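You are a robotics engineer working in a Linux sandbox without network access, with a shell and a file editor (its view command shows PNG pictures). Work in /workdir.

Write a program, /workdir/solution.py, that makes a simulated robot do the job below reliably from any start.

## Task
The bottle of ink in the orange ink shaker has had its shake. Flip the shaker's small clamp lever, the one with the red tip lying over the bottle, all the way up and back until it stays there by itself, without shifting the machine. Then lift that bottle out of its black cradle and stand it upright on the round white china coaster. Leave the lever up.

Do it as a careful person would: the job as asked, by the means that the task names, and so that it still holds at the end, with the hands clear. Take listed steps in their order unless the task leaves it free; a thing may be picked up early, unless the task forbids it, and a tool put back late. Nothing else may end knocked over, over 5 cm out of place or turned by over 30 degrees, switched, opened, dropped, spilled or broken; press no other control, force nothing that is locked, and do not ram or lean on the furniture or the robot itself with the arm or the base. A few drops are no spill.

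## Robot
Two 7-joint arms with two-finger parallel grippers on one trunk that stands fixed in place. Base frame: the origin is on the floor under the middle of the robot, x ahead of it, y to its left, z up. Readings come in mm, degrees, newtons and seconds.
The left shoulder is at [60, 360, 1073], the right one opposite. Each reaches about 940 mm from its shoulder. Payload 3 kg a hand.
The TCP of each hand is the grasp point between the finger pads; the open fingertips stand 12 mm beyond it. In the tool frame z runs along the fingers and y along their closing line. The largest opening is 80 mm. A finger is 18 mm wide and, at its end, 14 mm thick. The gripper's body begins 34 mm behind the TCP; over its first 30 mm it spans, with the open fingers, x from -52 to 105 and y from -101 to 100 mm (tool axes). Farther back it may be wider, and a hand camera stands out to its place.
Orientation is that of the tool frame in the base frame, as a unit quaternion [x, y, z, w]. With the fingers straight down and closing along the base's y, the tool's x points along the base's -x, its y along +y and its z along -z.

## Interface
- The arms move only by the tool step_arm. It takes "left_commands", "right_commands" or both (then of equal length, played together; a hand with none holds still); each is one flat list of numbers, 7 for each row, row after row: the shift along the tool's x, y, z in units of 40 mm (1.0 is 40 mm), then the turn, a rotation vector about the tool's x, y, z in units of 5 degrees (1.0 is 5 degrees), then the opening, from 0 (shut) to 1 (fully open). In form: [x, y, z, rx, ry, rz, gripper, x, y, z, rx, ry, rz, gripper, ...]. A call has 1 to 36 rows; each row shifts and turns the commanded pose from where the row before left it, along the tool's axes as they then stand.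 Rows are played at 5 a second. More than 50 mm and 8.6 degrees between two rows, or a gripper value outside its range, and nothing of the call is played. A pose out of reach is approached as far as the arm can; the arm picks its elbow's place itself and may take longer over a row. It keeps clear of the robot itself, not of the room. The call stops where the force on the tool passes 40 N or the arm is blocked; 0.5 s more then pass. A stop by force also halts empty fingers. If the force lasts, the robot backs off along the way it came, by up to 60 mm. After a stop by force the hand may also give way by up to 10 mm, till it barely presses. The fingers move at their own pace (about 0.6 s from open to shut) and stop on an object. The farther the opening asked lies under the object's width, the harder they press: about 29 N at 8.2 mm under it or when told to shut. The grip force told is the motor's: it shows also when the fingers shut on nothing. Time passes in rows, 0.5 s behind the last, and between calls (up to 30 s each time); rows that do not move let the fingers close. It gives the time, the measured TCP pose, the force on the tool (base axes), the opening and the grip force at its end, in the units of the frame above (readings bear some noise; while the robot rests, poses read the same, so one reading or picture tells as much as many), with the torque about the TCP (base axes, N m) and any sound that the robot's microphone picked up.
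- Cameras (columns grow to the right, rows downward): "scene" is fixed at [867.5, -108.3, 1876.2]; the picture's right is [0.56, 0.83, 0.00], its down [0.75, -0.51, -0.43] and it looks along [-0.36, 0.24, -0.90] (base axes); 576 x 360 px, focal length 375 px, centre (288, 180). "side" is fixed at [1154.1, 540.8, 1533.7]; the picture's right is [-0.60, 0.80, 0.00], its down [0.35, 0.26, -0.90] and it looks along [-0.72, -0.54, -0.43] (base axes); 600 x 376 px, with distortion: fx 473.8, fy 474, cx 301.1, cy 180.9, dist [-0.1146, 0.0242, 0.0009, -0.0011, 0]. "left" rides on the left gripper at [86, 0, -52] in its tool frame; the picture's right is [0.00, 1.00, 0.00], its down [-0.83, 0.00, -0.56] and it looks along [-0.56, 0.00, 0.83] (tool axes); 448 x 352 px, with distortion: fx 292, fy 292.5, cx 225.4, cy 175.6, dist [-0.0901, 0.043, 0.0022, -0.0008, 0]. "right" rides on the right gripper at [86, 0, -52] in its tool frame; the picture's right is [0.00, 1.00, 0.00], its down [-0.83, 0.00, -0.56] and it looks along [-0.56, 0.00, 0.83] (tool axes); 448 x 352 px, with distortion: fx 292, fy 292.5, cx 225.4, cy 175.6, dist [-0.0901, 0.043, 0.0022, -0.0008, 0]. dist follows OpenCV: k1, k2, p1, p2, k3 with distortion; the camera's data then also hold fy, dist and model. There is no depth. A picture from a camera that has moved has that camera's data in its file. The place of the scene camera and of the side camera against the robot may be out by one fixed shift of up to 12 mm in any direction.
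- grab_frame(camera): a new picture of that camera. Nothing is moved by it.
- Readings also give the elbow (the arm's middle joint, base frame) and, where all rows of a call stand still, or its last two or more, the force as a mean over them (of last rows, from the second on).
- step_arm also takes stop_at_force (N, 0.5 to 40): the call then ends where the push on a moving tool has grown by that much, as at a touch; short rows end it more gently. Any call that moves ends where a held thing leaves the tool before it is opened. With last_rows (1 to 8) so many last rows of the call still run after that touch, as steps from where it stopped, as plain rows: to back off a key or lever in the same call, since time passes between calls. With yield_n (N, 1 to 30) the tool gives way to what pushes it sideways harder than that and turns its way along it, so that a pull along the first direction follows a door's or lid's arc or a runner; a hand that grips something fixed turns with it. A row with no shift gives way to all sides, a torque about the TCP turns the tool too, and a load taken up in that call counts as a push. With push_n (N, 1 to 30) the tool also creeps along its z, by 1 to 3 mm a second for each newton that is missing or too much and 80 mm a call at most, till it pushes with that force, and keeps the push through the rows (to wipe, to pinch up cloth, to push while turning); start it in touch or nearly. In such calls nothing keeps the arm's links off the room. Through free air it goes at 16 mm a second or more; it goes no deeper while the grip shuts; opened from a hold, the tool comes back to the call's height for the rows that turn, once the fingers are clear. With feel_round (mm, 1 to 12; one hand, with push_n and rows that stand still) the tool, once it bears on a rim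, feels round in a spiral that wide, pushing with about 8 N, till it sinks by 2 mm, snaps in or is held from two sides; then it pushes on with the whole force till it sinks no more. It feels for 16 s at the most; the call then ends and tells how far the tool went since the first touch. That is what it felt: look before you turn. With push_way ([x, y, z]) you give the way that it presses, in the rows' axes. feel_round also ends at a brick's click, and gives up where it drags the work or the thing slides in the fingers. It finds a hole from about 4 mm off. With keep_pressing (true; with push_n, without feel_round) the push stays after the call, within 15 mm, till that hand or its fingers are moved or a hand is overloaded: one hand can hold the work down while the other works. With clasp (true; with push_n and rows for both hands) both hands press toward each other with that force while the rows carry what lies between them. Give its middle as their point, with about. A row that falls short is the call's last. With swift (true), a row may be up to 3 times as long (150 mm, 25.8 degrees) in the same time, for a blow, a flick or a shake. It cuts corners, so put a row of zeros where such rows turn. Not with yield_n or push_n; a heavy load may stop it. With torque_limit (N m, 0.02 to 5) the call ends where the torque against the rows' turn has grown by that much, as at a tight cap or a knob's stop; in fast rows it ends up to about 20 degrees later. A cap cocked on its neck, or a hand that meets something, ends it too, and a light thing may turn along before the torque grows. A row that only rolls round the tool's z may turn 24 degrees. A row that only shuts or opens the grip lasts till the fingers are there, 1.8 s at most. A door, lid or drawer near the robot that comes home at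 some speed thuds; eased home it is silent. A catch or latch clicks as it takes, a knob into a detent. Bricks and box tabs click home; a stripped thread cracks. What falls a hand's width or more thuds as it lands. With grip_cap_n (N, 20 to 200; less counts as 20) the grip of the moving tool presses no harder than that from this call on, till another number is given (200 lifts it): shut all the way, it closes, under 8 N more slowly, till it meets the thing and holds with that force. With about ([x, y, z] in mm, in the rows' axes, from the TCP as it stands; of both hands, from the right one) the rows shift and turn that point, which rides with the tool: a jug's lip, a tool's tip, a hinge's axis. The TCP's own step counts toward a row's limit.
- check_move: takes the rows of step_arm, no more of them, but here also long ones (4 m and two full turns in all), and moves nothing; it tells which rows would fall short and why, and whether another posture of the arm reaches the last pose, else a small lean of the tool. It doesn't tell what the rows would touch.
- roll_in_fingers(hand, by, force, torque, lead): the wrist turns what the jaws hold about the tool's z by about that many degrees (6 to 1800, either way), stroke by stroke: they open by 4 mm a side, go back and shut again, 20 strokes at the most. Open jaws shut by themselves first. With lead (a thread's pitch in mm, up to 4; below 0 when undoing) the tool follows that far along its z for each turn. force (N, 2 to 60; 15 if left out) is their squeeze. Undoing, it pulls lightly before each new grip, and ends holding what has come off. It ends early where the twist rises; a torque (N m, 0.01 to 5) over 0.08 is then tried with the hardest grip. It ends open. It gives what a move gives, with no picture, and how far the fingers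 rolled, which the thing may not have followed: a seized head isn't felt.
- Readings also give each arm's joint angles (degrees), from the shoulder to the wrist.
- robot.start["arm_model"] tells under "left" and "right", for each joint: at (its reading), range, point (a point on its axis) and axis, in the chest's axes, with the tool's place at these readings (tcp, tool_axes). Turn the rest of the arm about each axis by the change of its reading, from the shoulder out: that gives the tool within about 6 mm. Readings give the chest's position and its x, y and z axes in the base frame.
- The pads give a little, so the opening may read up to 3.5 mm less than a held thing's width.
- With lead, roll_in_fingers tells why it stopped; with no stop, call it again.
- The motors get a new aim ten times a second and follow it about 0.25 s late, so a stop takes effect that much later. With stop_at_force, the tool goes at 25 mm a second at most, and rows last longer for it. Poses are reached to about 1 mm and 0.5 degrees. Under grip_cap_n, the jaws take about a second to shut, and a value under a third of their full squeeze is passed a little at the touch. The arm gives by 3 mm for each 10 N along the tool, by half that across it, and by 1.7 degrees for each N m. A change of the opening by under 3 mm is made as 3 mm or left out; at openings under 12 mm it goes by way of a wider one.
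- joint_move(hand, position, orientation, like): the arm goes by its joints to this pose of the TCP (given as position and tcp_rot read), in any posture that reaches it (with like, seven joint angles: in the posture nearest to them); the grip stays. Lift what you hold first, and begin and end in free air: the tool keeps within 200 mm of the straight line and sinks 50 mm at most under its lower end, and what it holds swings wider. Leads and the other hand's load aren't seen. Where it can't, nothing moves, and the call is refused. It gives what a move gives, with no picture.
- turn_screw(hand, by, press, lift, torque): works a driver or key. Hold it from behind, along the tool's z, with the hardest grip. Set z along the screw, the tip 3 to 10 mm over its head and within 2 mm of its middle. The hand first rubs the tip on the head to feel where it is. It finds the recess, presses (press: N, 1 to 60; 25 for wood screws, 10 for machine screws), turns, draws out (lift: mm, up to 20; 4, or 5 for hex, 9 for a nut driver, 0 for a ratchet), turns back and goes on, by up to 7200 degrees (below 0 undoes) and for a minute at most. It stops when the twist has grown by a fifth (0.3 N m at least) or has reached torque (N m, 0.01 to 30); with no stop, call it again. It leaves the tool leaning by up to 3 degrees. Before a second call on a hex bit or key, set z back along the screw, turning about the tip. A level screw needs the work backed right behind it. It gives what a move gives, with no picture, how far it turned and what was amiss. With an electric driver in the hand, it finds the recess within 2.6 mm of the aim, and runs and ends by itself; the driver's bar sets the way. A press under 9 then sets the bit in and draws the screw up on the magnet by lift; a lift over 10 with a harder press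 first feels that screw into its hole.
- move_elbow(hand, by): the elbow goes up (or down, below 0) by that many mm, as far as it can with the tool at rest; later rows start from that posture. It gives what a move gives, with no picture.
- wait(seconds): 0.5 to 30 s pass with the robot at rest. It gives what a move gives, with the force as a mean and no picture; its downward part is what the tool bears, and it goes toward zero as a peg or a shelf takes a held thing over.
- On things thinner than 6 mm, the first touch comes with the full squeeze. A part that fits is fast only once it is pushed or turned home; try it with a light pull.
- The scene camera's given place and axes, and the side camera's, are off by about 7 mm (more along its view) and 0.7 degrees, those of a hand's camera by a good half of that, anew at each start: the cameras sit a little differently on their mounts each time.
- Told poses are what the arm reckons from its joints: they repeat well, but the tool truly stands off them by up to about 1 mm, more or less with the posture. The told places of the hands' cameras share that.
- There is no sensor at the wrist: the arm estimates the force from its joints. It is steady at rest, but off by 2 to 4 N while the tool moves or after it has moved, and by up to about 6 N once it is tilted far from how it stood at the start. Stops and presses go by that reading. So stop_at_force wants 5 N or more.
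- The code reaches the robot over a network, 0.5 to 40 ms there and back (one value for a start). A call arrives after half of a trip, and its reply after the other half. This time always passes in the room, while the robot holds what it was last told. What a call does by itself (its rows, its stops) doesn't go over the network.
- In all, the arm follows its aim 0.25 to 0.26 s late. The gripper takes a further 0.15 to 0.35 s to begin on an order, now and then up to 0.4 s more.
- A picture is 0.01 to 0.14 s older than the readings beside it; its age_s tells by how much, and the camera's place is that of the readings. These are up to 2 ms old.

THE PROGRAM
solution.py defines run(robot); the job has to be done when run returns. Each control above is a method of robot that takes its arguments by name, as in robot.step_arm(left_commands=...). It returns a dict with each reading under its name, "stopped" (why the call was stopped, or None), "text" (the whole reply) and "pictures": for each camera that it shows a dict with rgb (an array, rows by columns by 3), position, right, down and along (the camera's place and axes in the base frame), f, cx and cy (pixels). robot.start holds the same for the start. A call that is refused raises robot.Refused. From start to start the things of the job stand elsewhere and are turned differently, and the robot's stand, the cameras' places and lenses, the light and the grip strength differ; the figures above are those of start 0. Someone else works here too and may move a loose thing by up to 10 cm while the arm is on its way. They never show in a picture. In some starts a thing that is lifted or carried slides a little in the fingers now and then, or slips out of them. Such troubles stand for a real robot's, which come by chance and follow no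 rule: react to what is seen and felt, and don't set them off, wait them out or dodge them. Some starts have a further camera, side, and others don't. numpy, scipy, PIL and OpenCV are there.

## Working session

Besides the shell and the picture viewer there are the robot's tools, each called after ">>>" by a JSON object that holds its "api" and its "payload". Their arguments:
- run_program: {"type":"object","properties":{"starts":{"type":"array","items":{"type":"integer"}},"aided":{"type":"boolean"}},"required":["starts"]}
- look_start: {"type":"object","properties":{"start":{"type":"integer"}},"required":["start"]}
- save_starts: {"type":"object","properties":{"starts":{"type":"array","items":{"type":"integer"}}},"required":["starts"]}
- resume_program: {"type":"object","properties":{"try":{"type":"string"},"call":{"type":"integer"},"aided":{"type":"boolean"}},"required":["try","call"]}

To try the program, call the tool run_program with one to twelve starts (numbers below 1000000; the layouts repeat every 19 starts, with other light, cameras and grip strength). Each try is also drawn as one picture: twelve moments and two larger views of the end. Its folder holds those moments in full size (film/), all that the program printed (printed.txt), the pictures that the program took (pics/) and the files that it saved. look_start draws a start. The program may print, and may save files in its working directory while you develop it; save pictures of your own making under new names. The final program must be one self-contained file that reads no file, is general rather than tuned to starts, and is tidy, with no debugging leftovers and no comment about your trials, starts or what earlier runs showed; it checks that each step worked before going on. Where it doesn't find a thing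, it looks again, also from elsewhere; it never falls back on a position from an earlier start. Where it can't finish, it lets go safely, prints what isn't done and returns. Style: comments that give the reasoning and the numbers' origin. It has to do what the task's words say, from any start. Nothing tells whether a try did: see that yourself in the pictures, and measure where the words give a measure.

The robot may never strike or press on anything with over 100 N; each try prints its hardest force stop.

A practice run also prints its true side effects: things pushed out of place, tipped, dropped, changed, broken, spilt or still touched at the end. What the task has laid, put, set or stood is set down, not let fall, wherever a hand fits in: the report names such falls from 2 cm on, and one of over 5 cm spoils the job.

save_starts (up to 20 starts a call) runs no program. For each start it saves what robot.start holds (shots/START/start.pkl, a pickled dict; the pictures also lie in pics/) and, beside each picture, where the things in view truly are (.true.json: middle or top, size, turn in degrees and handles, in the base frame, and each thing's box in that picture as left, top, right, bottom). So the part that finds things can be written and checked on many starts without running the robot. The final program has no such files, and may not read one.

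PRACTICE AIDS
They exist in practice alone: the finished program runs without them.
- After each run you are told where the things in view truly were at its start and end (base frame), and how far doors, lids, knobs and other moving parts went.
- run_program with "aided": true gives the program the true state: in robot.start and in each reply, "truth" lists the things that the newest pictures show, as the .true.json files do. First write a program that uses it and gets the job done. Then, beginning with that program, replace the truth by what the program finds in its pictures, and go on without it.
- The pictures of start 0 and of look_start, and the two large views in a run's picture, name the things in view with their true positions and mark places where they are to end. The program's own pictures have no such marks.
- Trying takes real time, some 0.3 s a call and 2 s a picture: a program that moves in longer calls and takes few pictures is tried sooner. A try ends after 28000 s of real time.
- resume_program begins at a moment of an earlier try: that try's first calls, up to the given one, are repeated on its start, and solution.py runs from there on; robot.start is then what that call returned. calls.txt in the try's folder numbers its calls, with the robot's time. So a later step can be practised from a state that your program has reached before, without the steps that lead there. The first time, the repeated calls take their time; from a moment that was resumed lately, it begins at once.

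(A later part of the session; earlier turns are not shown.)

View /workdir/v/scene0.png

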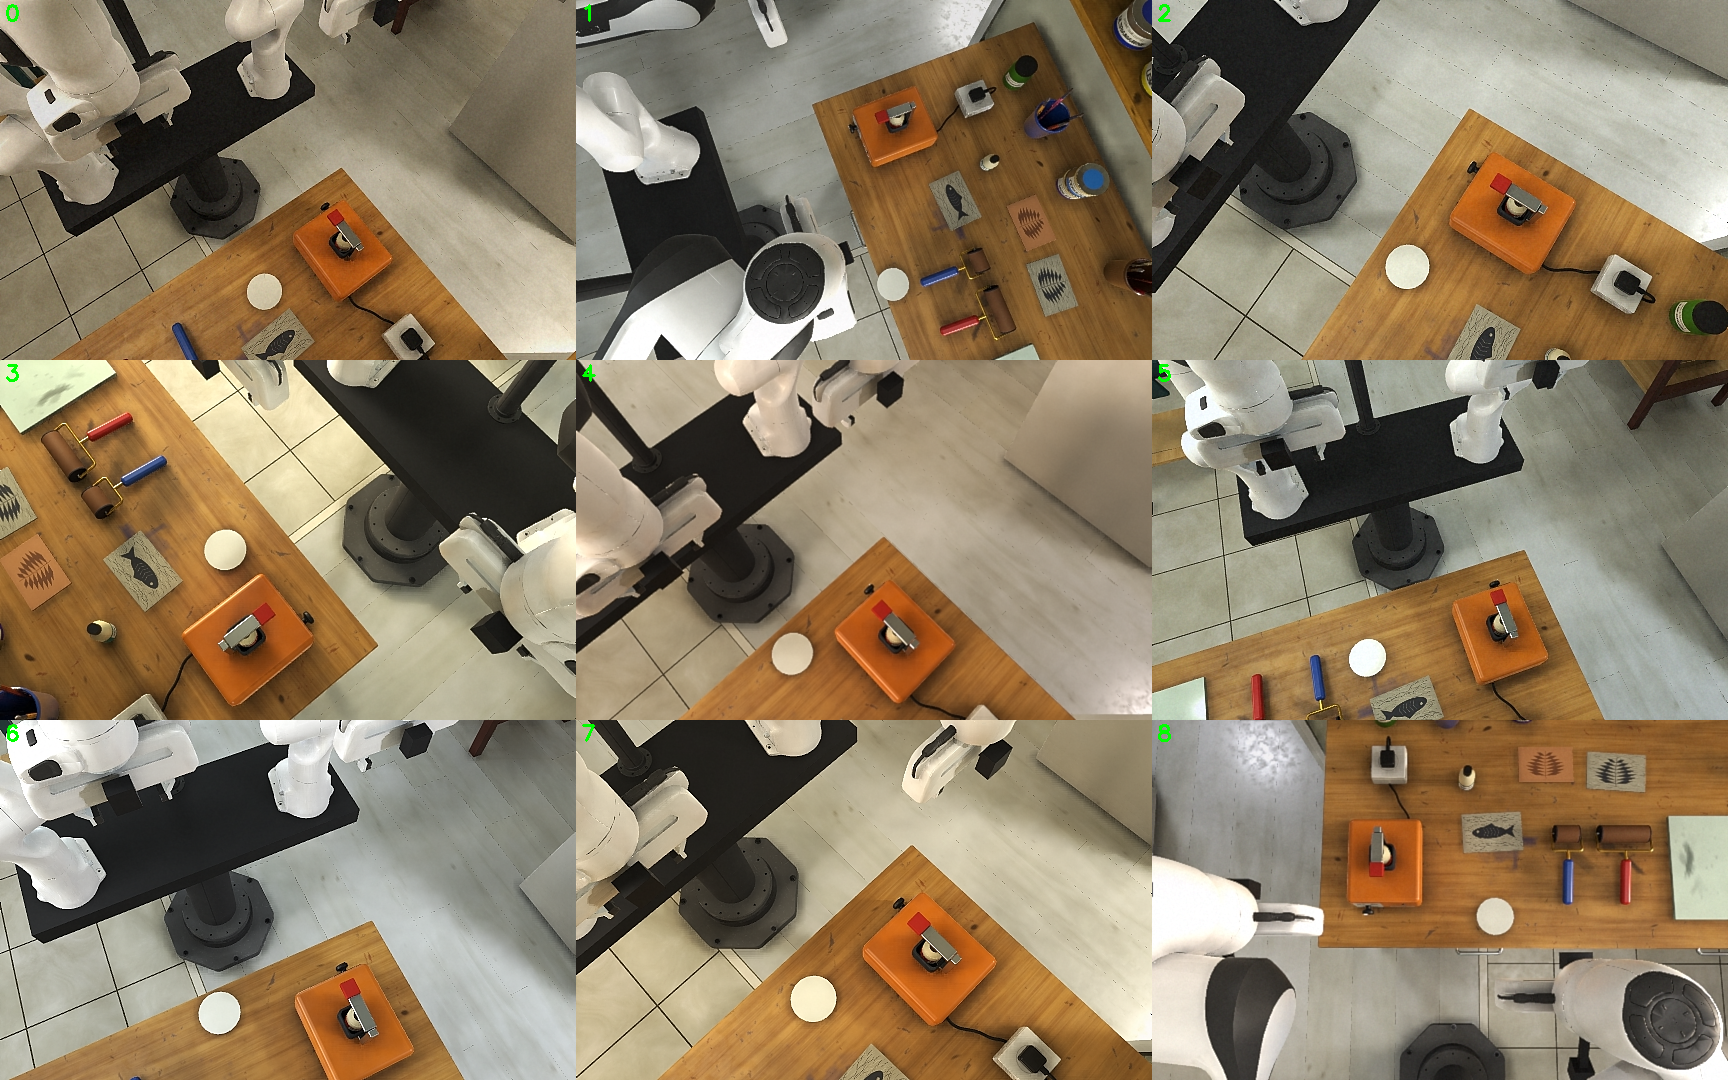

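View /workdir/v/right0.png

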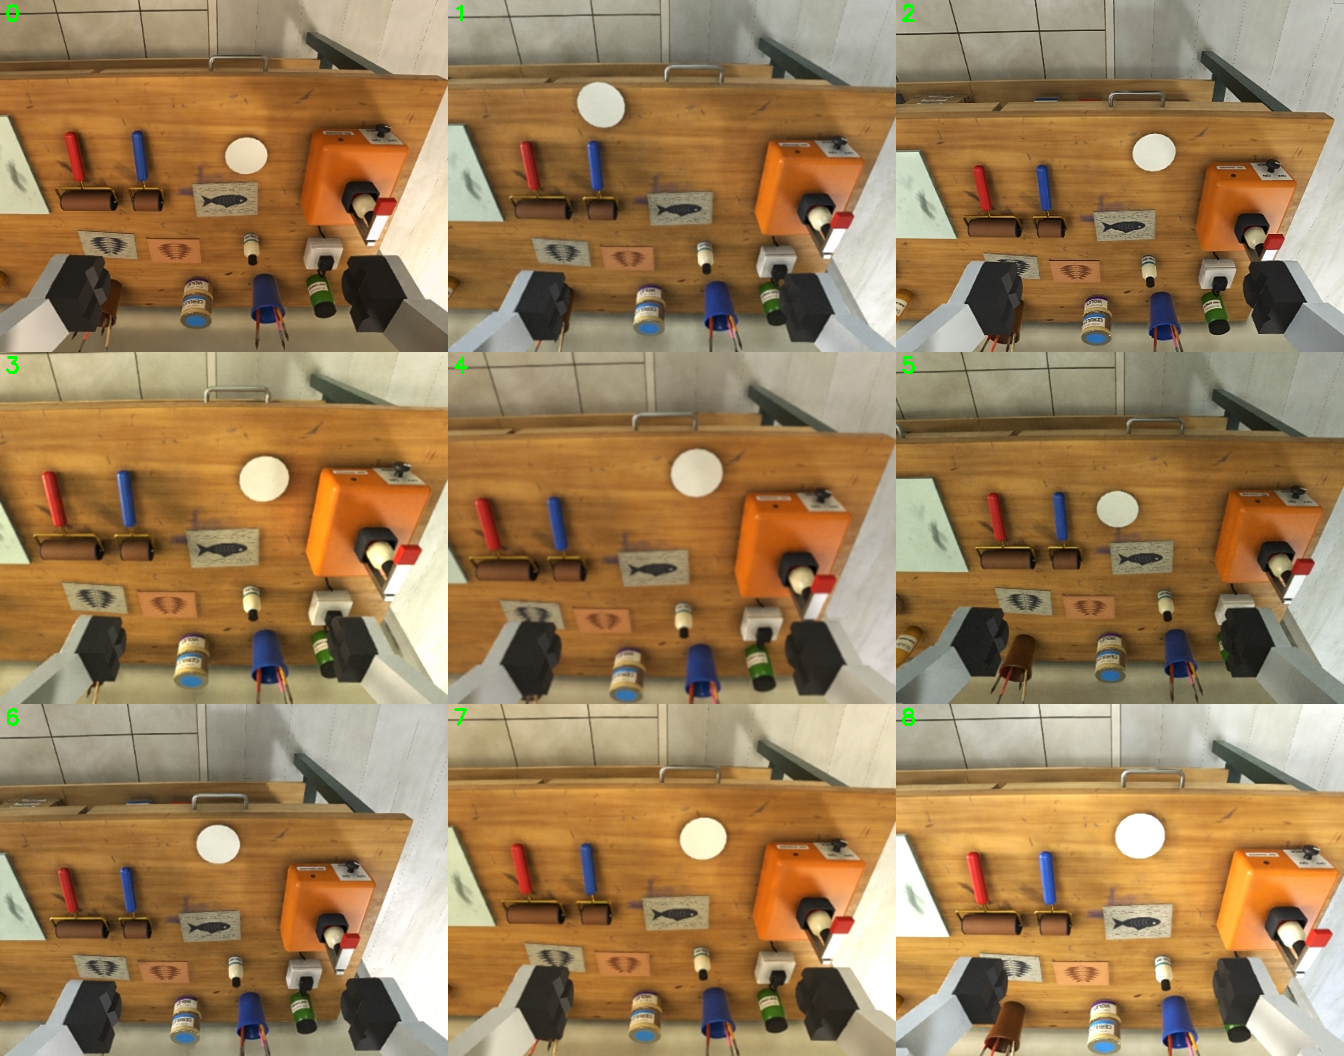

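```bash
cd /workdir; python3 -c "
import cv2,numpy as np,json
ims=[]
for s in range(19):
    im=cv2.imread(f'shots/{s}/pics/000_side.png')
    T={t['name']:t for t in json.load(open(f'shots/{s}/pics/000_side.true.json'))['things']}
    if 'red ink bottle' not in T: continue
    b=T['red ink bottle']['box']; cx,cy=(b[0]+b[2])//2,(b[1]+b[3])//2
    im=cv2.copyMakeBorder(im,80,80,80,80,cv2.BORDER_CONSTANT)
    c=im[cy+80-55:cy+80+55,cx+80-55:cx+80+55]
    c=cv2.resize(c,(330,330),interpolation=cv2.INTER_CUBIC); cv2.putText(c,str(s),(5,20),0,0.7,(0,255,0),2); ims.append(c)
while len(ims)%5: ims.append(ims[0]*0)
cv2.imwrite('v/sidez.png',np.vstack([np.hstack(ims[i:i+5]) for i in range(0,len(ims),5)]))
"
```

```text
(no output)
```

View /workdir/v/sidez.png

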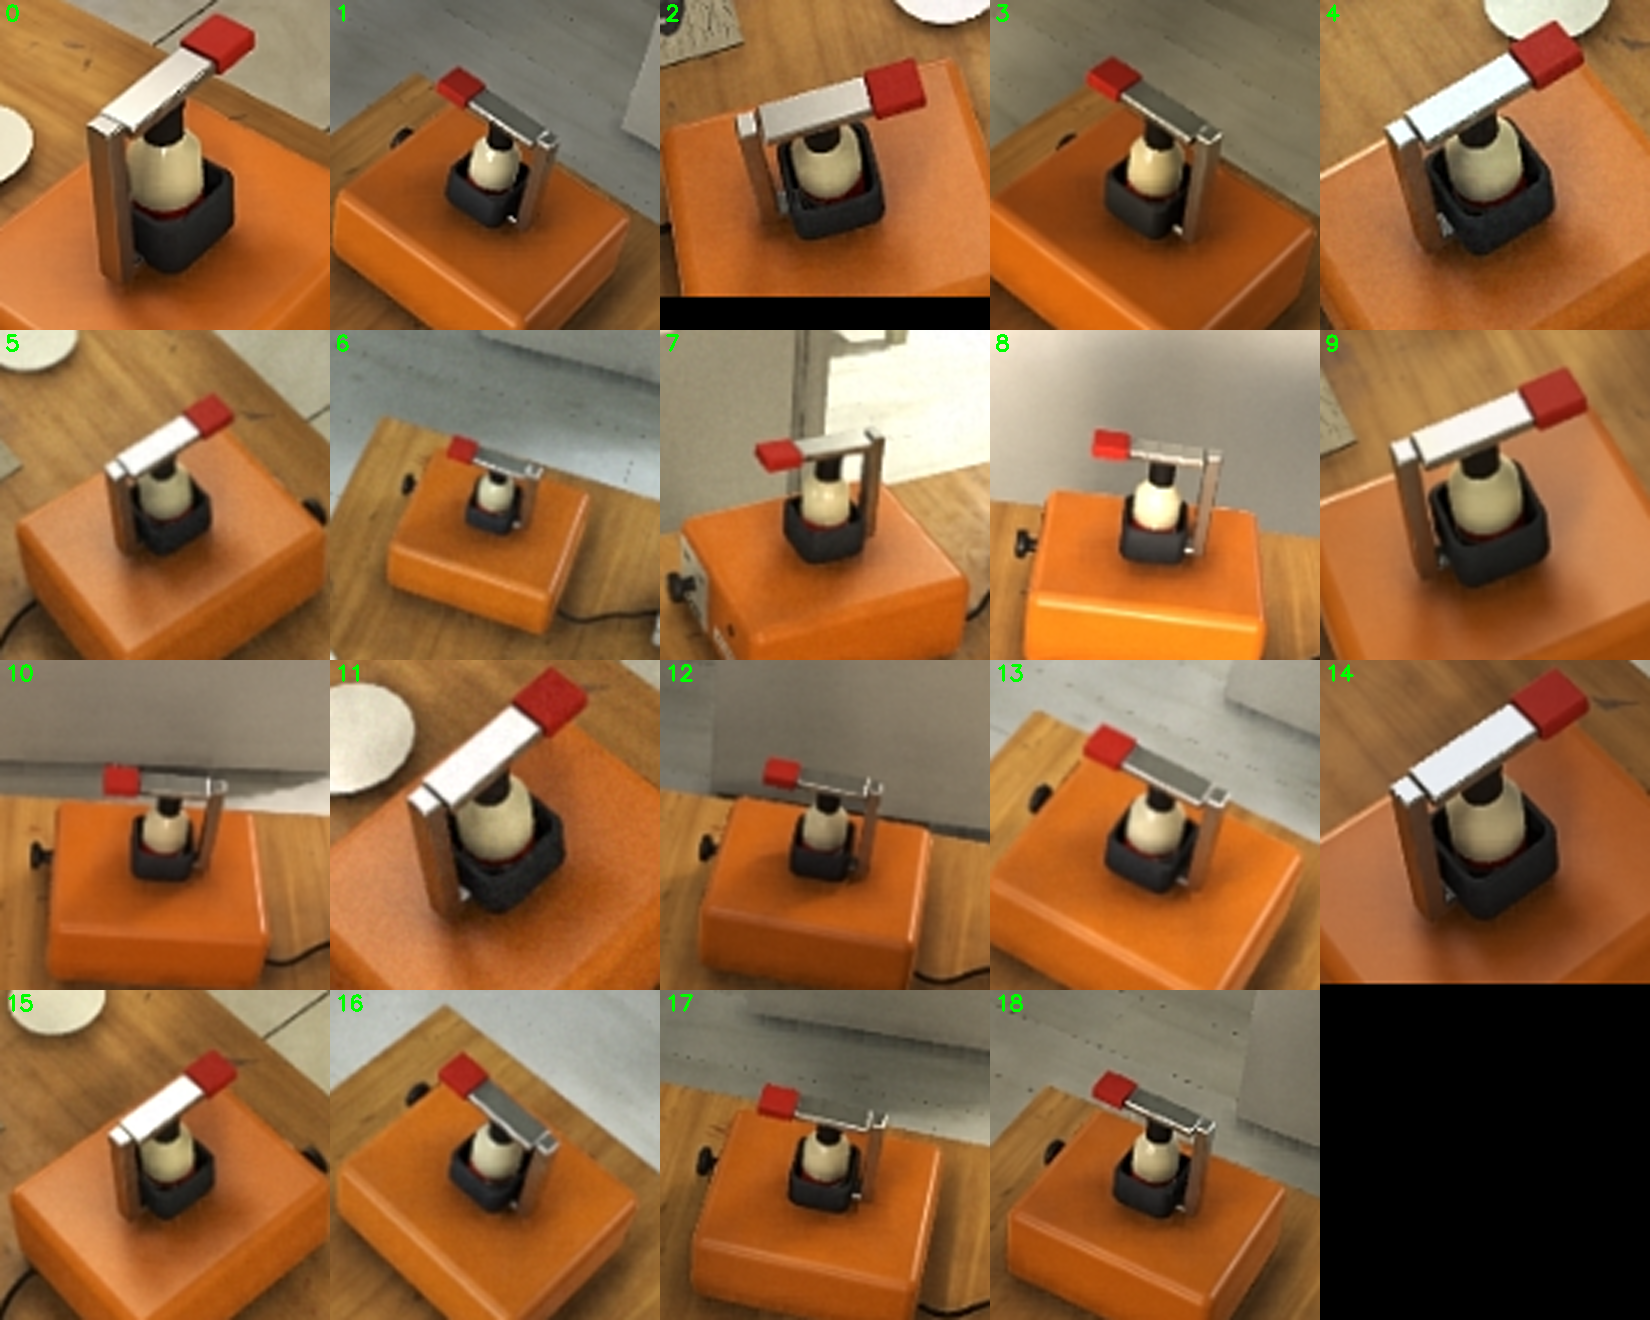

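```bash
cd /workdir; mkdir -p dev; cat > dev/base.py <<'E'
import numpy as np, cv2, pickle
from scipy.spatial.transform import Rotation as Rot

def tool_rot(tilt, yaw=0.0):
    return Rot.from_euler('z', yaw, degrees=True) * Rot.from_euler('y', 180 - tilt, degrees=True)

class Arm:
    def __init__(s, robot, side):
        s.robot, s.side = robot, side
        s.take(robot.start); s.grip = s.opening/80 if s.opening<79 else 1.0
    def take(s, r):
        s.r = r
        s.p = np.array(r[s.side+'_position'], float); s.R = Rot.from_quat(r[s.side+'_tcp_rot'])
        s.f = np.array(r[s.side+'_force'], float); s.opening = r[s.side+'_opening']
    def rows(s, poses, mm, deg):
        p, R, out = s.p, s.R, []
        for q, Q in poses:
            q = np.array(q, float)
            rv = (R.inv()*Q).as_rotvec()
            n = max(1, int(np.ceil(max(np.linalg.norm(q-p)/mm, np.degrees(np.linalg.norm(rv))/deg))))
            for i in range(n):
                Ri = R*Rot.from_rotvec(rv*i/n)
                out.append([*(Ri.inv().apply((q-p)/n)/40), *(np.degrees(rv)/n/5), s.grip])
            p, R = q, Q
        return out
    def go(s, poses, mm=30, deg=6, **kw):
        rows = s.rows(poses, mm, deg)
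        for i in range(0, len(rows), 36):
            r = s.robot.step_arm(**{s.side+'_commands': [float(x) for row in rows[i:i+36] for x in row]}, **kw)
            s.take(r)
            if r['stopped']: break
        print(s.side, 't', r['t'], 'aim', np.round(poses[-1][0],1), 'at', s.p, 'F', s.f, 'open', s.opening, r['stopped'], list(r['pictures']))
        return r
    def set_grip(s, mm, n=1, **kw):
        s.grip = mm/80
        r = s.robot.step_arm(**{s.side+'_commands': [0,0,0,0,0,0,s.grip]*n}, **kw); s.take(r)
        print(s.side, 'grip', mm, 'open', s.opening, r[s.side+'_gripper_force'], 'F', s.f, s.p)
        return r
def truth(r):
    return {t['name']: t for t in r['truth']} if isinstance(r['truth'], list) else r['truth']
E
cat > dev/e1.py <<'E'
def run(robot):
    print(robot.start['truth'])
    print([m for m in dir(robot) if not m.startswith('_')])
    L, R = Arm(robot,'left'), Arm(robot,'right')
    b = np.array([736,130,1014.])
    # right hand watches from the side
    r = R.go([((600,-150,1250), tool_rot(30,60)), ((660,-70,1120), tool_rot(80,70))])
    print(r['text']); print(r.keys())
    r = L.go([((690,130,1200), tool_rot(45))])
    g = robot.grab_frame(camera='left'); print(g['text'], g.keys(), g.get('truth'))
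    r = L.go([((690,130,1130), tool_rot(45))])
    g = robot.grab_frame(camera='left')
    r = L.go([((650,130,1080), tool_rot(60))])
    g = robot.grab_frame(camera='left')
    L.set_grip(0)
    g = robot.grab_frame(camera='left')
    g = robot.grab_frame(camera='right')
    g = robot.grab_frame(camera='side')
    print(L.r['text'])
E
cat dev/base.py dev/e1.py > solution.py
```

```text
(no output)
```

>>> {"api": "run_program", "payload": {"starts": [0], "aided": true}}

```text
start 0: the program ran to its end; ended at 13 s after 11 calls; force stops 0; side effects: none; picture: runs/002_start0/film.png
truly, at the start (base frame, mm): ink shaker clamp middle [718.0, 130.0, 1065.0], turned to -2.5 degrees (shut -100.0, open 0.0); red ink bottle middle [736.0, 130.0, 1014.0], turned 90.0 degrees; china coaster middle [703.0, -87.0, 884.0], turned 110.0 degrees
truly, at the end (base frame, mm): ink shaker clamp middle [718.0, 130.0, 1065.0], turned to -2.5 degrees (shut -100.0, open 0.0); red ink bottle middle [736.0, 130.0, 1014.0], turned 90.0 degrees; china coaster middle [703.0, -87.0, 884.0], turned 110.0 degrees; ink shaker cradle middle [749.0, 130.0, 992.0], slid to -0.0 (shut -6.0, open 6.0); ink shaker middle [736.0, 130.0, 922.0], turned -90.0 degrees; fish lino block middle [826.0, -130.0, 882.0], turned -87.0 degrees; blue brayer middle [728.0, -311.0, 900.0], turned -90.0 degrees; blue brayer roller middle [816.0, -310.0, 902.0], turned to -0.6 degrees (shut 0.0, open 360.0); teal ink bottle middle [956.0, -65.0, 921.0], turned -90.0 degrees; ink shaker cord middle [972.0, 118.0, 895.0]; ink shaker plug middle [996.0, 130.0, 923.0], turned 90.0 degrees; red brayer middle [728.0, -451.0, 900.0], turned -90.0 degrees
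truly, parts that move: ink shaker clamp turns from -100 (shut) to 0 (open) degrees: -2.5 at the start, -2.5 to -2.5 on the way, -2.5 at the end; ink shaker cradle slides from -6 (shut) to 6 (open) mm: -0 at the start, -0 to -0 on the way, -0 at the end; ink shaker power switch turns from 0 (shut) to 90 (open) degrees: 0 at the start, 0 to 0 on the way, 0 at the end; blue brayer roller turns from 0 (shut) to 360 (open) degrees: -0.6 at the start, -0.6 to -0.6 on the way, -0.6 at the end; inking bench left drawer slides from 0 (shut) to 360 (open) mm: 0 at the start, 0 to 0 on the way, 0 at the end
170.0, 923.0]], 'moves': 'turns', 'axis': [1.0, 0.0, 0.0], 'pivot': [636.0, 170.0, 923.0], 'now': 0.0, 'shut_open': [0.0, 90.0]}, {'name': 'fish lino block', 'centre': [826.0, -130.0, 882.0], 'size': [150.0, 100.0, 3.0], 'yaw': -87.0, 'tilt': 0, 'foot_top_z': [880.0, 883.0]}, {'name': 'blue brayer', 'centre': [728.0, -311.0, 900.0], 'size': [81.0, 177.0, 39.0], 'yaw': -90.0, 'tilt': 1, 'foot_top_z': [880.0, 921.0]}, {'name': 'blue brayer roller', 'centre': [816.0, -310.0, 902.0], 'moves': 'turns', 'axis': [0.0, -1.0, 0.0], 'pivot': [816.0, -310.0, 902.0], 'now': -0.6, 'shut_open': [0.0, 360.0]}, {'name': 'teal ink bottle', 'centre': [956.0, -65.0, 921.0], 'size': [37.0, 37.0, 82.0], 'yaw': -90.0, 'tilt': 0, 'foot_top_z': [880.0, 962.0]}, {'name': 'inking bench left drawer', 'centre': [759.0, -103.0, 760.0], 'handles': [[524.0, -103.0, 772.0]], 'moves': 'slides', 'axis': [-1.0, 0.0, 0.0], 'now': 0.0, 'shut_open': [0.0, 360.0]}, {'name': 'ink shaker plug', 'centre': [996.0, 130.0, 923.0], 'size': [36.0, 40.0, 43.0], 'yaw': 90.0, 'tilt': 0, 'foot_top_z': [901.0, 944.0]}, {'name': 'ink shaker cord', 'centre': [972.0, 118.0, 895.0], 'corners': [[840.0, 80.0, 895.0], [840.0, 80.0, 895.0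], [1062.0, 129.0, 909.0], [1061.0, 130.0, 902.0]], 'top_z': 941.0}, {'name': 'red brayer', 'centre': [728.0, -451.0, 900.0], 'size': [141.0, 177.0, 39.0], 'yaw': -90.0, 'tilt': 1, 'foot_top_z': [880.0, 921.0]}]
left t 9.3 aim [ 690  130 1130] at [ 689.4  129.5 1129.9] F [-2.2 -1.1  2.9] open 80.0 None []
left t 11.2 aim [ 650  130 1080] at [ 649.7  130.2 1080.7] F [-2.  -0.1  0.8] open 80.0 None []
left grip 0 open 0.0 22.7 F [-1.9 -0.1  0.7] [ 649.7  130.2 1080.7]
t: 12.6
left_position: [649.7, 130.2, 1080.7]
left_tcp_rot: [0.0, 0.867, -0.002, 0.498]
left_force: [-1.9, -0.1, 0.7]
left_mean force: [-1.81, -0.2, 0.64]
left_moment: [-0.17, -0.16, 0.03]
left_opening: 0.0
left_gripper_force: 22.7
left_joint angles: [4.3, 3.4, 15.3, 123.6, -107.0, 17.9, 117.2]
left_elbow: [156.0, 331.0, 1384.0]
right_position: [659.8, -69.8, 1119.8]
right_tcp_rot: [-0.439, 0.628, 0.368, 0.527]
right_force: [-0.9, 2.9, -0.9]
right_mean force: [-0.81, 2.89, -0.82]
right_moment: [-0.05, -0.31, 0.02]
right_opening: 80.0
right_gripper_force: 0.3
right_joint angles: [29.7, 8.9, -14.8, 118.3, 105.7, 57.4, -127.7]
right_elbow: [181.2, -315.1, 1373.0]
left joints allow a turn about the tool's z of: [320.0, 0.0]
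chest position: [0.1, -0.1, 1073.0]
chest axes: [[1.0, 0.0, 0.0], [0.0, 1.0, 0.0], [0.0, 0.0, 1.0]]
```

```bash
cd /workdir; ls -R runs/002_start0; cut -c1-300 runs/002_start0/printed.txt; cat runs/002_start0/calls.txt | cut -c1-200
```

```text
runs/002_start0:
calls.txt
film
film.png
pics
printed.txt
solution.py

runs/002_start0/film:
00_0s.png
01_0s.png
02_0s.png
03_8s.png
04_8s.png
05_8s.png
06_8s.png
07_8s.png
08_8s.png
09_13s.png
10_13s.png
11_13s.png

runs/002_start0/pics:
000_left.json
000_left.png
000_right.json
000_right.png
000_scene.json
000_scene.png
000_side.json
000_side.png
004_left.json
004_left.png
006_left.json
006_left.png
008_left.json
008_left.png
010_left.json
010_left.png
011_right.json
011_right.png
012_side.json
012_side.png
[{'name': 'ink shaker clamp', 'centre': [718.0, 130.0, 1065.0], 'handles': [[691.0, 130.0, 1067.0]], 'moves': 'turns', 'axis': [0.0, -1.0, 0.0], 'pivot': [776.0, 130.0, 1063.0], 'now': -2.5, 'shut_open': [-100.0, 0.0]}, {'name': 'red ink bottle', 'centre': [736.0, 130.0, 1014.0], 'size': [37.0, 37.0
['Refused', 'start']
right t 4.8 aim [ 660  -70 1120] at [ 659.6  -69.7 1120.7] F [-1.1  4.8  0.3] open 80.0 None []
t: 4.8
left_position: [480.6, 326.9, 1350.1]
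left_tcp_rot: [0.0, 1.0, 0.001, -0.001]
left_force: [-2.5, 1.5, 1.3]
left_moment: [-0.16, -0.35, 0.02]
left_opening: 80.0
left_gripper_force: 0.0
left_joint angles: [-0.2, -19.1, 3.5, 97.4, 1.1, 101.7, 3.3]
left_elbow: [33.9, 355.1, 1398.8]
right_position: [659.6, -69.7, 1120.7]
right_tcp_rot: [-0.439, 0.626, 0.368, 0.529]
right_force: [-1.1, 4.8, 0.3]
right_moment: [-0.06, -0.22, -0.12]
right_opening: 80.0
right_gripper_force: 0.0
right_joint angles: [29.8, 8.8, -14.8, 118.3, 105.8, 57.4, -127.8]
right_elbow: [181.2, -315.1, 1373.0]
right joints allow a turn about the tool's z of: [240.0, -80.0]
chest position: [-0.1, -0.1, 1073.0]
chest axes: [[1.0, 0.0, 0.0002], [0.0, 1.0, 0.0], [-0.0002, 0.0, 1.0]]
dict_keys(['stopped', 'text', 't', 'left_position', 'left_tcp_rot', 'left_force', 'left_moment', 'left_opening', 'left_gripper_force', 'left_joint angles', 'left_elbow', 'right_position', 'right_tcp_rot', 'right_force', 'right_moment', 'right_opening', 'right_gripper_force', 'right_joint angles', 'r
left t 8.2 aim [ 690  130 1200] at [ 690.   130.8 1199.8] F [-2.  -1.   1.3] open 80.0 None []
taken dict_keys(['stopped', 'text', 'taken', 'truth', 'pictures']) [{'name': 'ink shaker clamp', 'centre': [718.0, 130.0, 1065.0], 'handles': [[691.0, 130.0, 1067.0]], 'moves': 'turns', 'axis': [0.0, -1.0, 0.0], 'pivot': [776.0, 130.0, 1063.0], 'now': -2.5, 'shut_open': [-100.0, 0.0]}, {'name': 'red
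left t 9.3 aim [ 690  130 1130] at [ 689.4  129.5 1129.9] F [-2.2 -1.1  2.9] open 80.0 None []
left t 11.2 aim [ 650  130 1080] at [ 649.7  130.2 1080.7] F [-2.  -0.1  0.8] open 80.0 None []
left grip 0 open 0.0 22.7 F [-1.9 -0.1  0.7] [ 649.7  130.2 1080.7]
t: 12.6
left_position: [649.7, 130.2, 1080.7]
left_tcp_rot: [0.0, 0.867, -0.002, 0.498]
left_force: [-1.9, -0.1, 0.7]
left_mean force: [-1.81, -0.2, 0.64]
left_moment: [-0.17, -0.16, 0.03]
left_opening: 0.0
left_gripper_force: 22.7
left_joint angles: [4.3, 3.4, 15.3, 123.6, -107.0, 17.9, 117.2]
left_elbow: [156.0, 331.0, 1384.0]
right_position: [659.8, -69.8, 1119.8]
right_tcp_rot: [-0.439, 0.628, 0.368, 0.527]
right_force: [-0.9, 2.9, -0.9]
right_mean force: [-0.81, 2.89, -0.82]
right_moment: [-0.05, -0.31, 0.02]
right_opening: 80.0
right_gripper_force: 0.3
right_joint angles: [29.7, 8.9, -14.8, 118.3, 105.7, 57.4, -127.7]
right_elbow: [181.2, -315.1, 1373.0]
left joints allow a turn about the tool's z of: [320.0, 0.0]
chest position: [0.1, -0.1, 1073.0]
chest axes: [[1.0, 0.0, 0.0], [0.0, 1.0, 0.0], [0.0, 0.0, 1.0]]
1 4.8 s step_arm
2 8.2 s step_arm
3 8.2 s grab_frame
4 9.3 s step_arm
5 9.4 s grab_frame
6 11.2 s step_arm
7 11.2 s grab_frame
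8 12.6 s step_arm
9 12.6 s grab_frame
10 12.6 s grab_frame
11 12.6 s grab_frame
```

View /workdir/runs/002_start0/film.png

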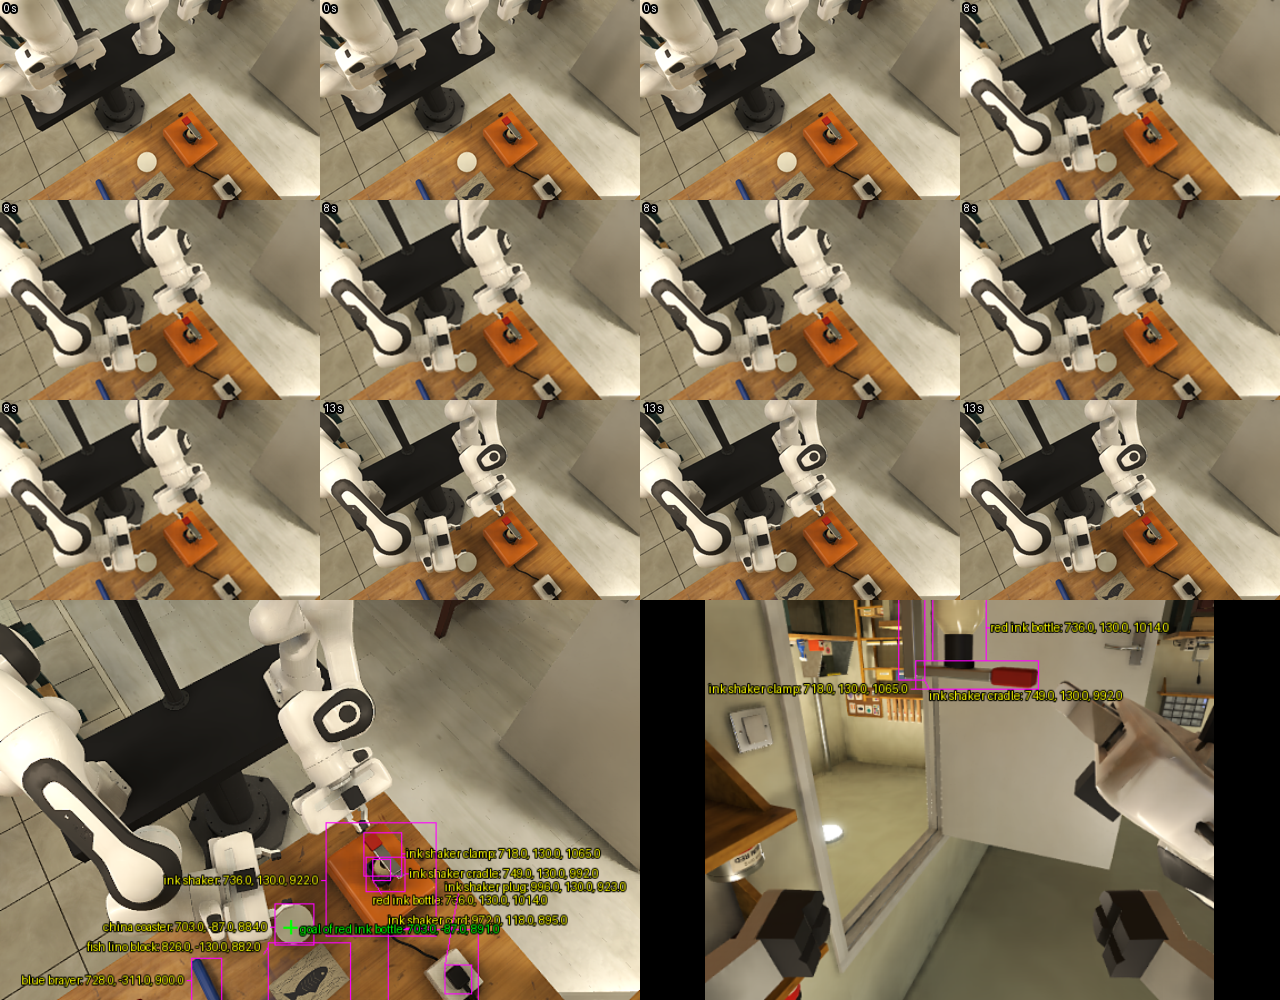

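```bash
cd /workdir; cat > dev/sheet.py <<'E'
import sys,cv2,numpy as np
out,cols,scale=sys.argv[1],int(sys.argv[2]),float(sys.argv[3])
ims=[]
for f in sys.argv[4:]:
    im=cv2.imread(f); im=cv2.resize(im,None,fx=scale,fy=scale,interpolation=cv2.INTER_CUBIC)
    cv2.putText(im,'/'.join(f.split('/')[-3::2]),(5,15),0,0.45,(0,255,0),1); ims.append(im)
H=max(i.shape[0] for i in ims);W=max(i.shape[1] for i in ims)
ims=[cv2.copyMakeBorder(i,0,H-i.shape[0],0,W-i.shape[1],cv2.BORDER_CONSTANT) for i in ims]
while len(ims)%cols: ims.append(ims[0]*0)
cv2.imwrite(out,np.vstack([np.hstack(ims[i:i+cols]) for i in range(0,len(ims),cols)]))
E
python3 dev/sheet.py v/a.png 3 1.3 runs/002_start0/pics/0{04,06,08,10}_left.png runs/002_start0/pics/011_right.png runs/002_start0/pics/012_side.png
```

```text
(no output)
```

View /workdir/v/a.png

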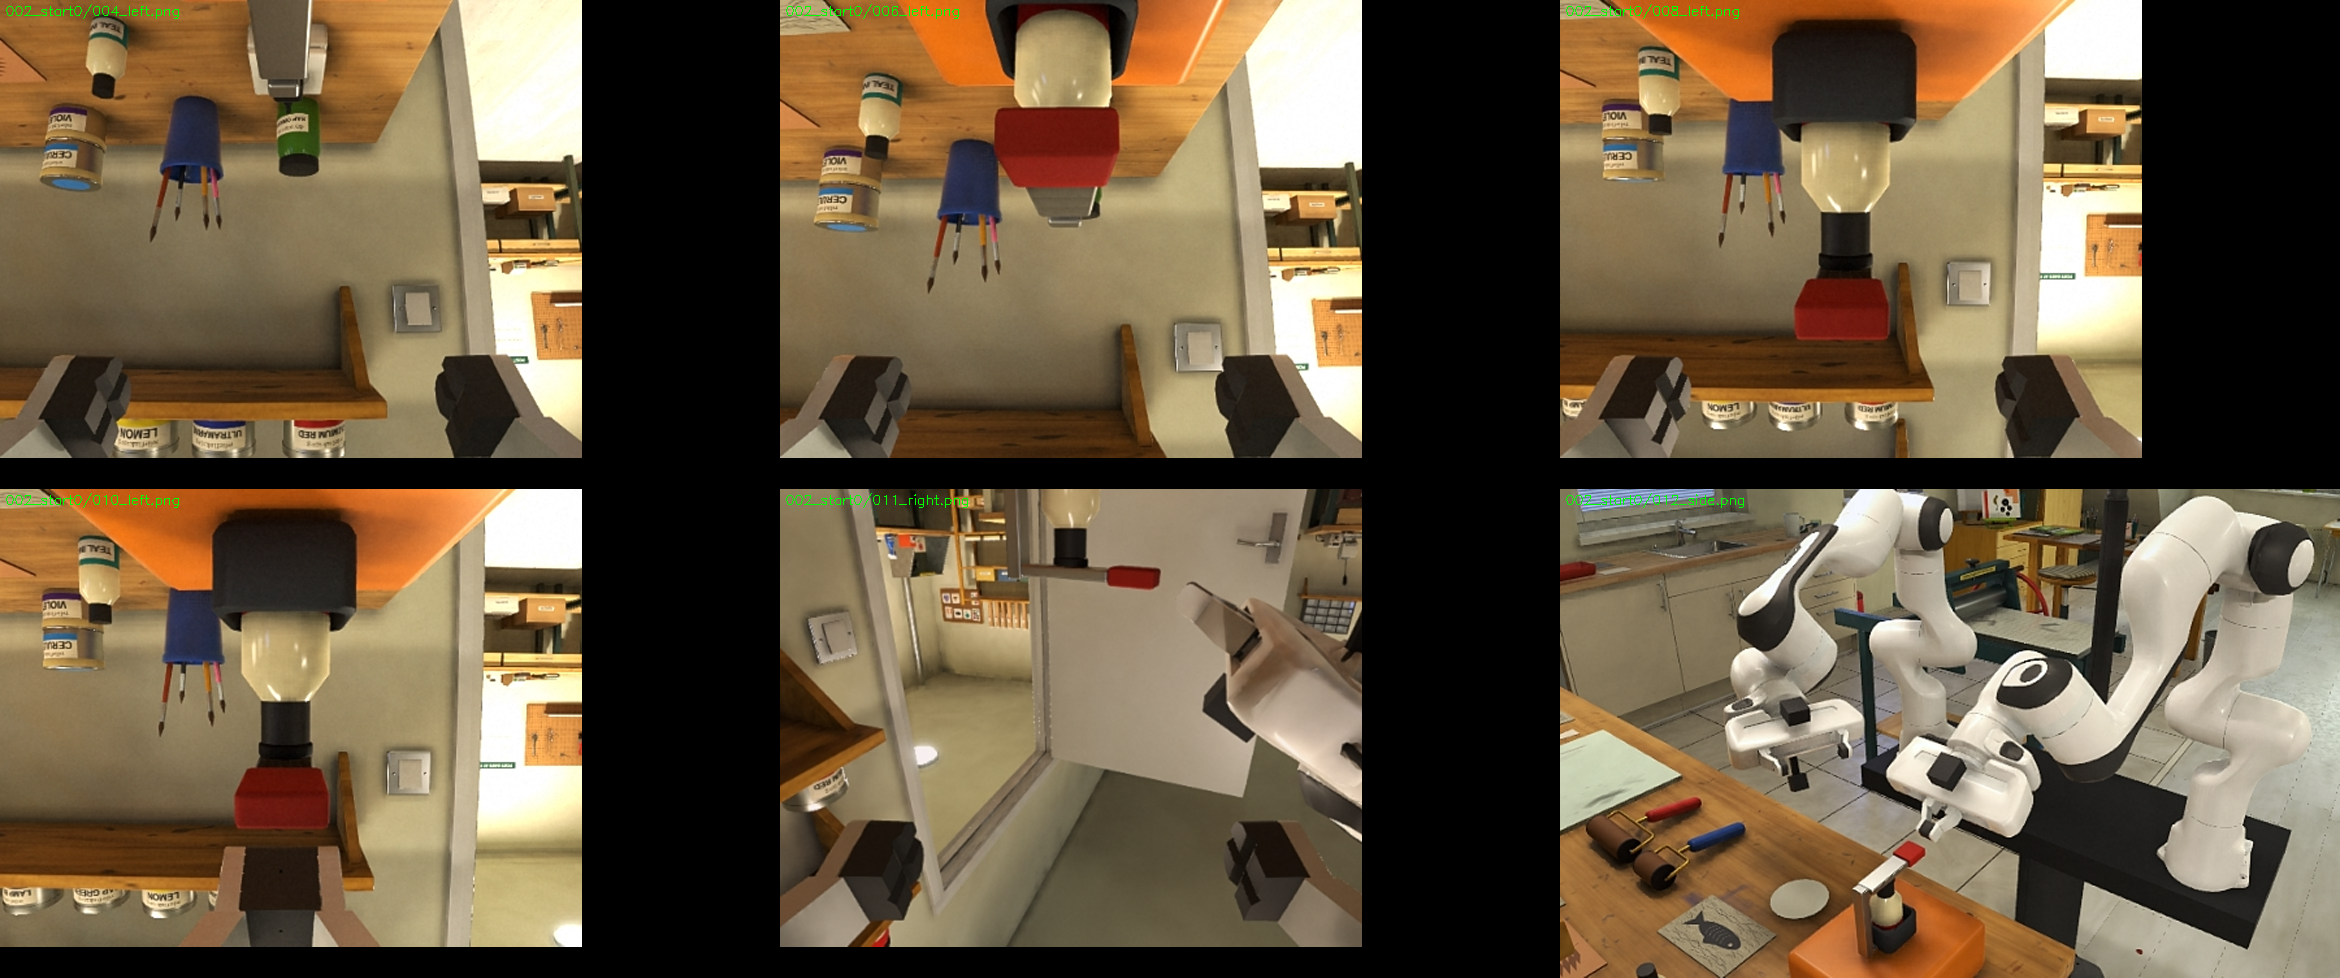

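```bash
cd /workdir; cat > dev/e2.py <<'E'
def run(robot):
    L, R = Arm(robot,'left'), Arm(robot,'right')
    T = truth(robot.start); P = np.array(T['ink shaker clamp']['pivot'])
    R.go([(P+(-150,-280,190), tool_rot(30,60)), (P+(-70,-170,70), tool_rot(52,75))])
    Q = tool_rot(50)
    def tcp(phi, r=86):
        a = np.radians(phi)
        C = P + r*np.array([-np.cos(a),0,np.sin(a)]) - 6*np.array([np.sin(a),0,np.cos(a)])
        return C - Q.apply([-9,0,12])
    L.grip = 0
    L.go([(P+(-160,0,100), Q), (tcp(-10)+(-35,0,0), Q)])
    robot.grab_frame(camera='left')
    L.go([(tcp(-10), Q)], mm=8)
    robot.grab_frame(camera='right')
    for phi in list(range(-8,12,2))+list(range(15,106,5)):
        r = L.go([(tcp(phi), Q)], mm=4)
        if phi%15==0: g = robot.grab_frame(camera='right')
        T = truth(r)
        print('   phi', phi, {k:(v.get('now'),v['centre']) for k,v in T.items() if k in('ink shaker clamp','ink shaker','red ink bottle')}, [l for l in r['text'].split('\n') if 'sound' in l.lower() or 'heard' in l.lower()], r['left_joint angles'])
        if np.linalg.norm(L.f)>25: break
    L.go([(L.p+(-40,0,0), Q)], mm=8)
    robot.grab_frame(camera='right'); robot.grab_frame(camera='left')
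E
cat dev/base.py dev/e2.py > solution.py
```

```text
(no output)
```

>>> {"api": "run_program", "payload": {"starts": [0], "aided": true}}

```text
start 0: the program ran to its end; ended at 38 s after 45 calls; force stops 0; side effects: ink shaker clamp is still touched; picture: runs/003_start0/film.png
truly, at the start (base frame, mm): ink shaker clamp middle [718.0, 130.0, 1065.0], turned to -2.5 degrees (shut -100.0, open 0.0); red ink bottle middle [736.0, 130.0, 1014.0], turned 90.0 degrees; china coaster middle [703.0, -87.0, 884.0], turned 110.0 degrees
truly, at the end (base frame, mm): ink shaker clamp middle [773.0, 130.0, 1120.0], turned to -54.7 degrees (shut -100.0, open 0.0); red ink bottle middle [756.0, 130.0, 1026.0], turned 90.0 degrees; china coaster middle [703.0, -87.0, 884.0], turned 110.0 degrees; ink shaker cradle middle [764.0, 130.0, 1003.0], slid to 0.0 (shut -6.0, open 6.0); ink shaker middle [743.0, 130.0, 935.0], turned -90.0 degrees; ink shaker power switch middle [629.0, 170.0, 951.0], turned to 0.0 degrees (shut 0.0, open 90.0); fish lino block middle [826.0, -130.0, 882.0], turned -87.0 degrees; teal ink bottle middle [956.0, -65.0, 921.0], turned -90.0 degrees; ink shaker plug middle [996.0, 130.0, 923.0], turned 90.0 degrees; ink shaker cord middle [972.0, 118.0, 894.0]; blue brayer middle [728.0, -311.0, 900.0], turned -90.0 degrees; blue brayer roller middle [816.0, -310.0, 902.0], turned to -0.6 degrees (shut 0.0, open 360.0); round brush middle [1111.0, 9.0, 985.0], turned 90.0 degrees; round brush middle [1114.0, -44.0, 993.0], turned 90.0 degrees
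truly, parts that move: ink shaker clamp turns from -100 (shut) to 0 (open) degrees: -2.5 at the start, -54.7 to -2.5 on the way, -54.7 at the end; ink shaker cradle slides from -6 (shut) to 6 (open) mm: -0 at the start, -0.3 to 0.5 on the way, 0 at the end; ink shaker power switch turns from 0 (shut) to 90 (open) degrees: 0 at the start, 0 to 0 on the way, 0 at the end; blue brayer roller turns from 0 (shut) to 360 (open) degrees: -0.6 at the start, -0.6 to -0.6 on the way, -0.6 at the end; inking bench left drawer slides from 0 (shut) to 360 (open) mm: 0 at the start, 0 to 0 on the way, 0 at the end
 []
   phi 70 {'ink shaker clamp': (-54.2, [762.0, 130.0, 1117.0]), 'red ink bottle': (None, [748.0, 130.0, 1022.0]), 'ink shaker': (None, [740.0, 130.0, 931.0])} [] [-30.6, 15.4, 52.7, 109.5, -69.5, 25.4, 71.3]
left t 30.7 aim [ 733.   130.  1145.3] at [ 733.3  129.3 1145. ] F [-16.1   0.8  -6.9] open 0.0 None []
   phi 75 {'ink shaker clamp': (-54.3, [769.0, 130.0, 1119.0]), 'red ink bottle': (None, [752.0, 130.0, 1024.0]), 'ink shaker': (None, [742.0, 130.0, 934.0])} [] [-29.9, 16.8, 52.4, 107.8, -69.4, 26.2, 70.3]
left t 31.6 aim [ 740.2  130.  1147.5] at [ 740.3  130.5 1148.2] F [-15.7   0.8  -6.5] open 0.0 None []
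   phi 80 {'ink shaker clamp': (-54.3, [775.0, 130.0, 1120.0]), 'red ink bottle': (None, [756.0, 130.0, 1027.0]), 'ink shaker': (None, [743.0, 130.0, 936.0])} [] [-29.4, 18.0, 52.3, 106.2, -68.7, 27.5, 69.1]
left t 32.5 aim [ 747.5  130.  1149. ] at [ 747.   129.5 1150.4] F [-16.5  -0.3  -5.7] open 0.0 None []
   phi 85 {'ink shaker clamp': (-54.4, [781.0, 130.0, 1122.0]), 'red ink bottle': (None, [760.0, 130.0, 1029.0]), 'ink shaker': (None, [745.0, 130.0, 938.0])} [] [-28.6, 19.2, 52.0, 104.6, -68.9, 28.3, 68.4]
left t 33.6 aim [ 755.   130.  1149.8] at [ 755.5  130.9 1149.7] F [-17.2  -0.5  -4.6] open 0.0 None []
   phi 90 {'ink shaker clamp': (-54.4, [788.0, 130.0, 1123.0]), 'red ink bottle': (None, [764.0, 130.0, 1031.0]), 'ink shaker': (None, [746.0, 130.0, 941.0])} [] [-27.5, 20.8, 51.1, 103.0, -70.2, 28.6, 68.4]
left t 35.0 aim [ 762.5  130.  1150. ] at [ 762.6  129.3 1150.7] F [-18.4   0.4  -5.6] open 0.0 None []
   phi 95 {'ink shaker clamp': (-54.5, [794.0, 130.0, 1124.0]), 'red ink bottle': (None, [768.0, 130.0, 1032.0]), 'ink shaker': (None, [748.0, 130.0, 943.0])} [] [-26.8, 22.2, 50.8, 101.3, -69.9, 29.2, 67.7]
left t 35.9 aim [ 770.   130.  1149.6] at [ 769.6  130.4 1148.7] F [-17.1   0.1  -5.2] open 0.0 None []
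   phi 100 {'ink shaker clamp': (-54.6, [799.0, 130.0, 1125.0]), 'red ink bottle': (None, [771.0, 130.0, 1034.0]), 'ink shaker': (None, [749.0, 130.0, 945.0])} [] [-25.9, 23.6, 50.2, 99.9, -70.4, 29.8, 67.0]
left t 36.9 aim [ 777.5  130.  1148.4] at [ 778.1  130.3 1148.9] F [-17.7   0.3  -4.6] open 0.0 None []
   phi 105 {'ink shaker clamp': (-54.6, [807.0, 130.0, 1126.0]), 'red ink bottle': (None, [777.0, 130.0, 1035.0]), 'ink shaker': (None, [751.0, 130.0, 948.0])} [] [-24.8, 25.2, 49.7, 97.8, -70.4, 30.9, 66.2]
left t 38.4 aim [ 738.1  130.3 1148.9] at [ 738.   130.7 1147.4] F [-16.4  -1.   -6.6] open 0.0 None []
```

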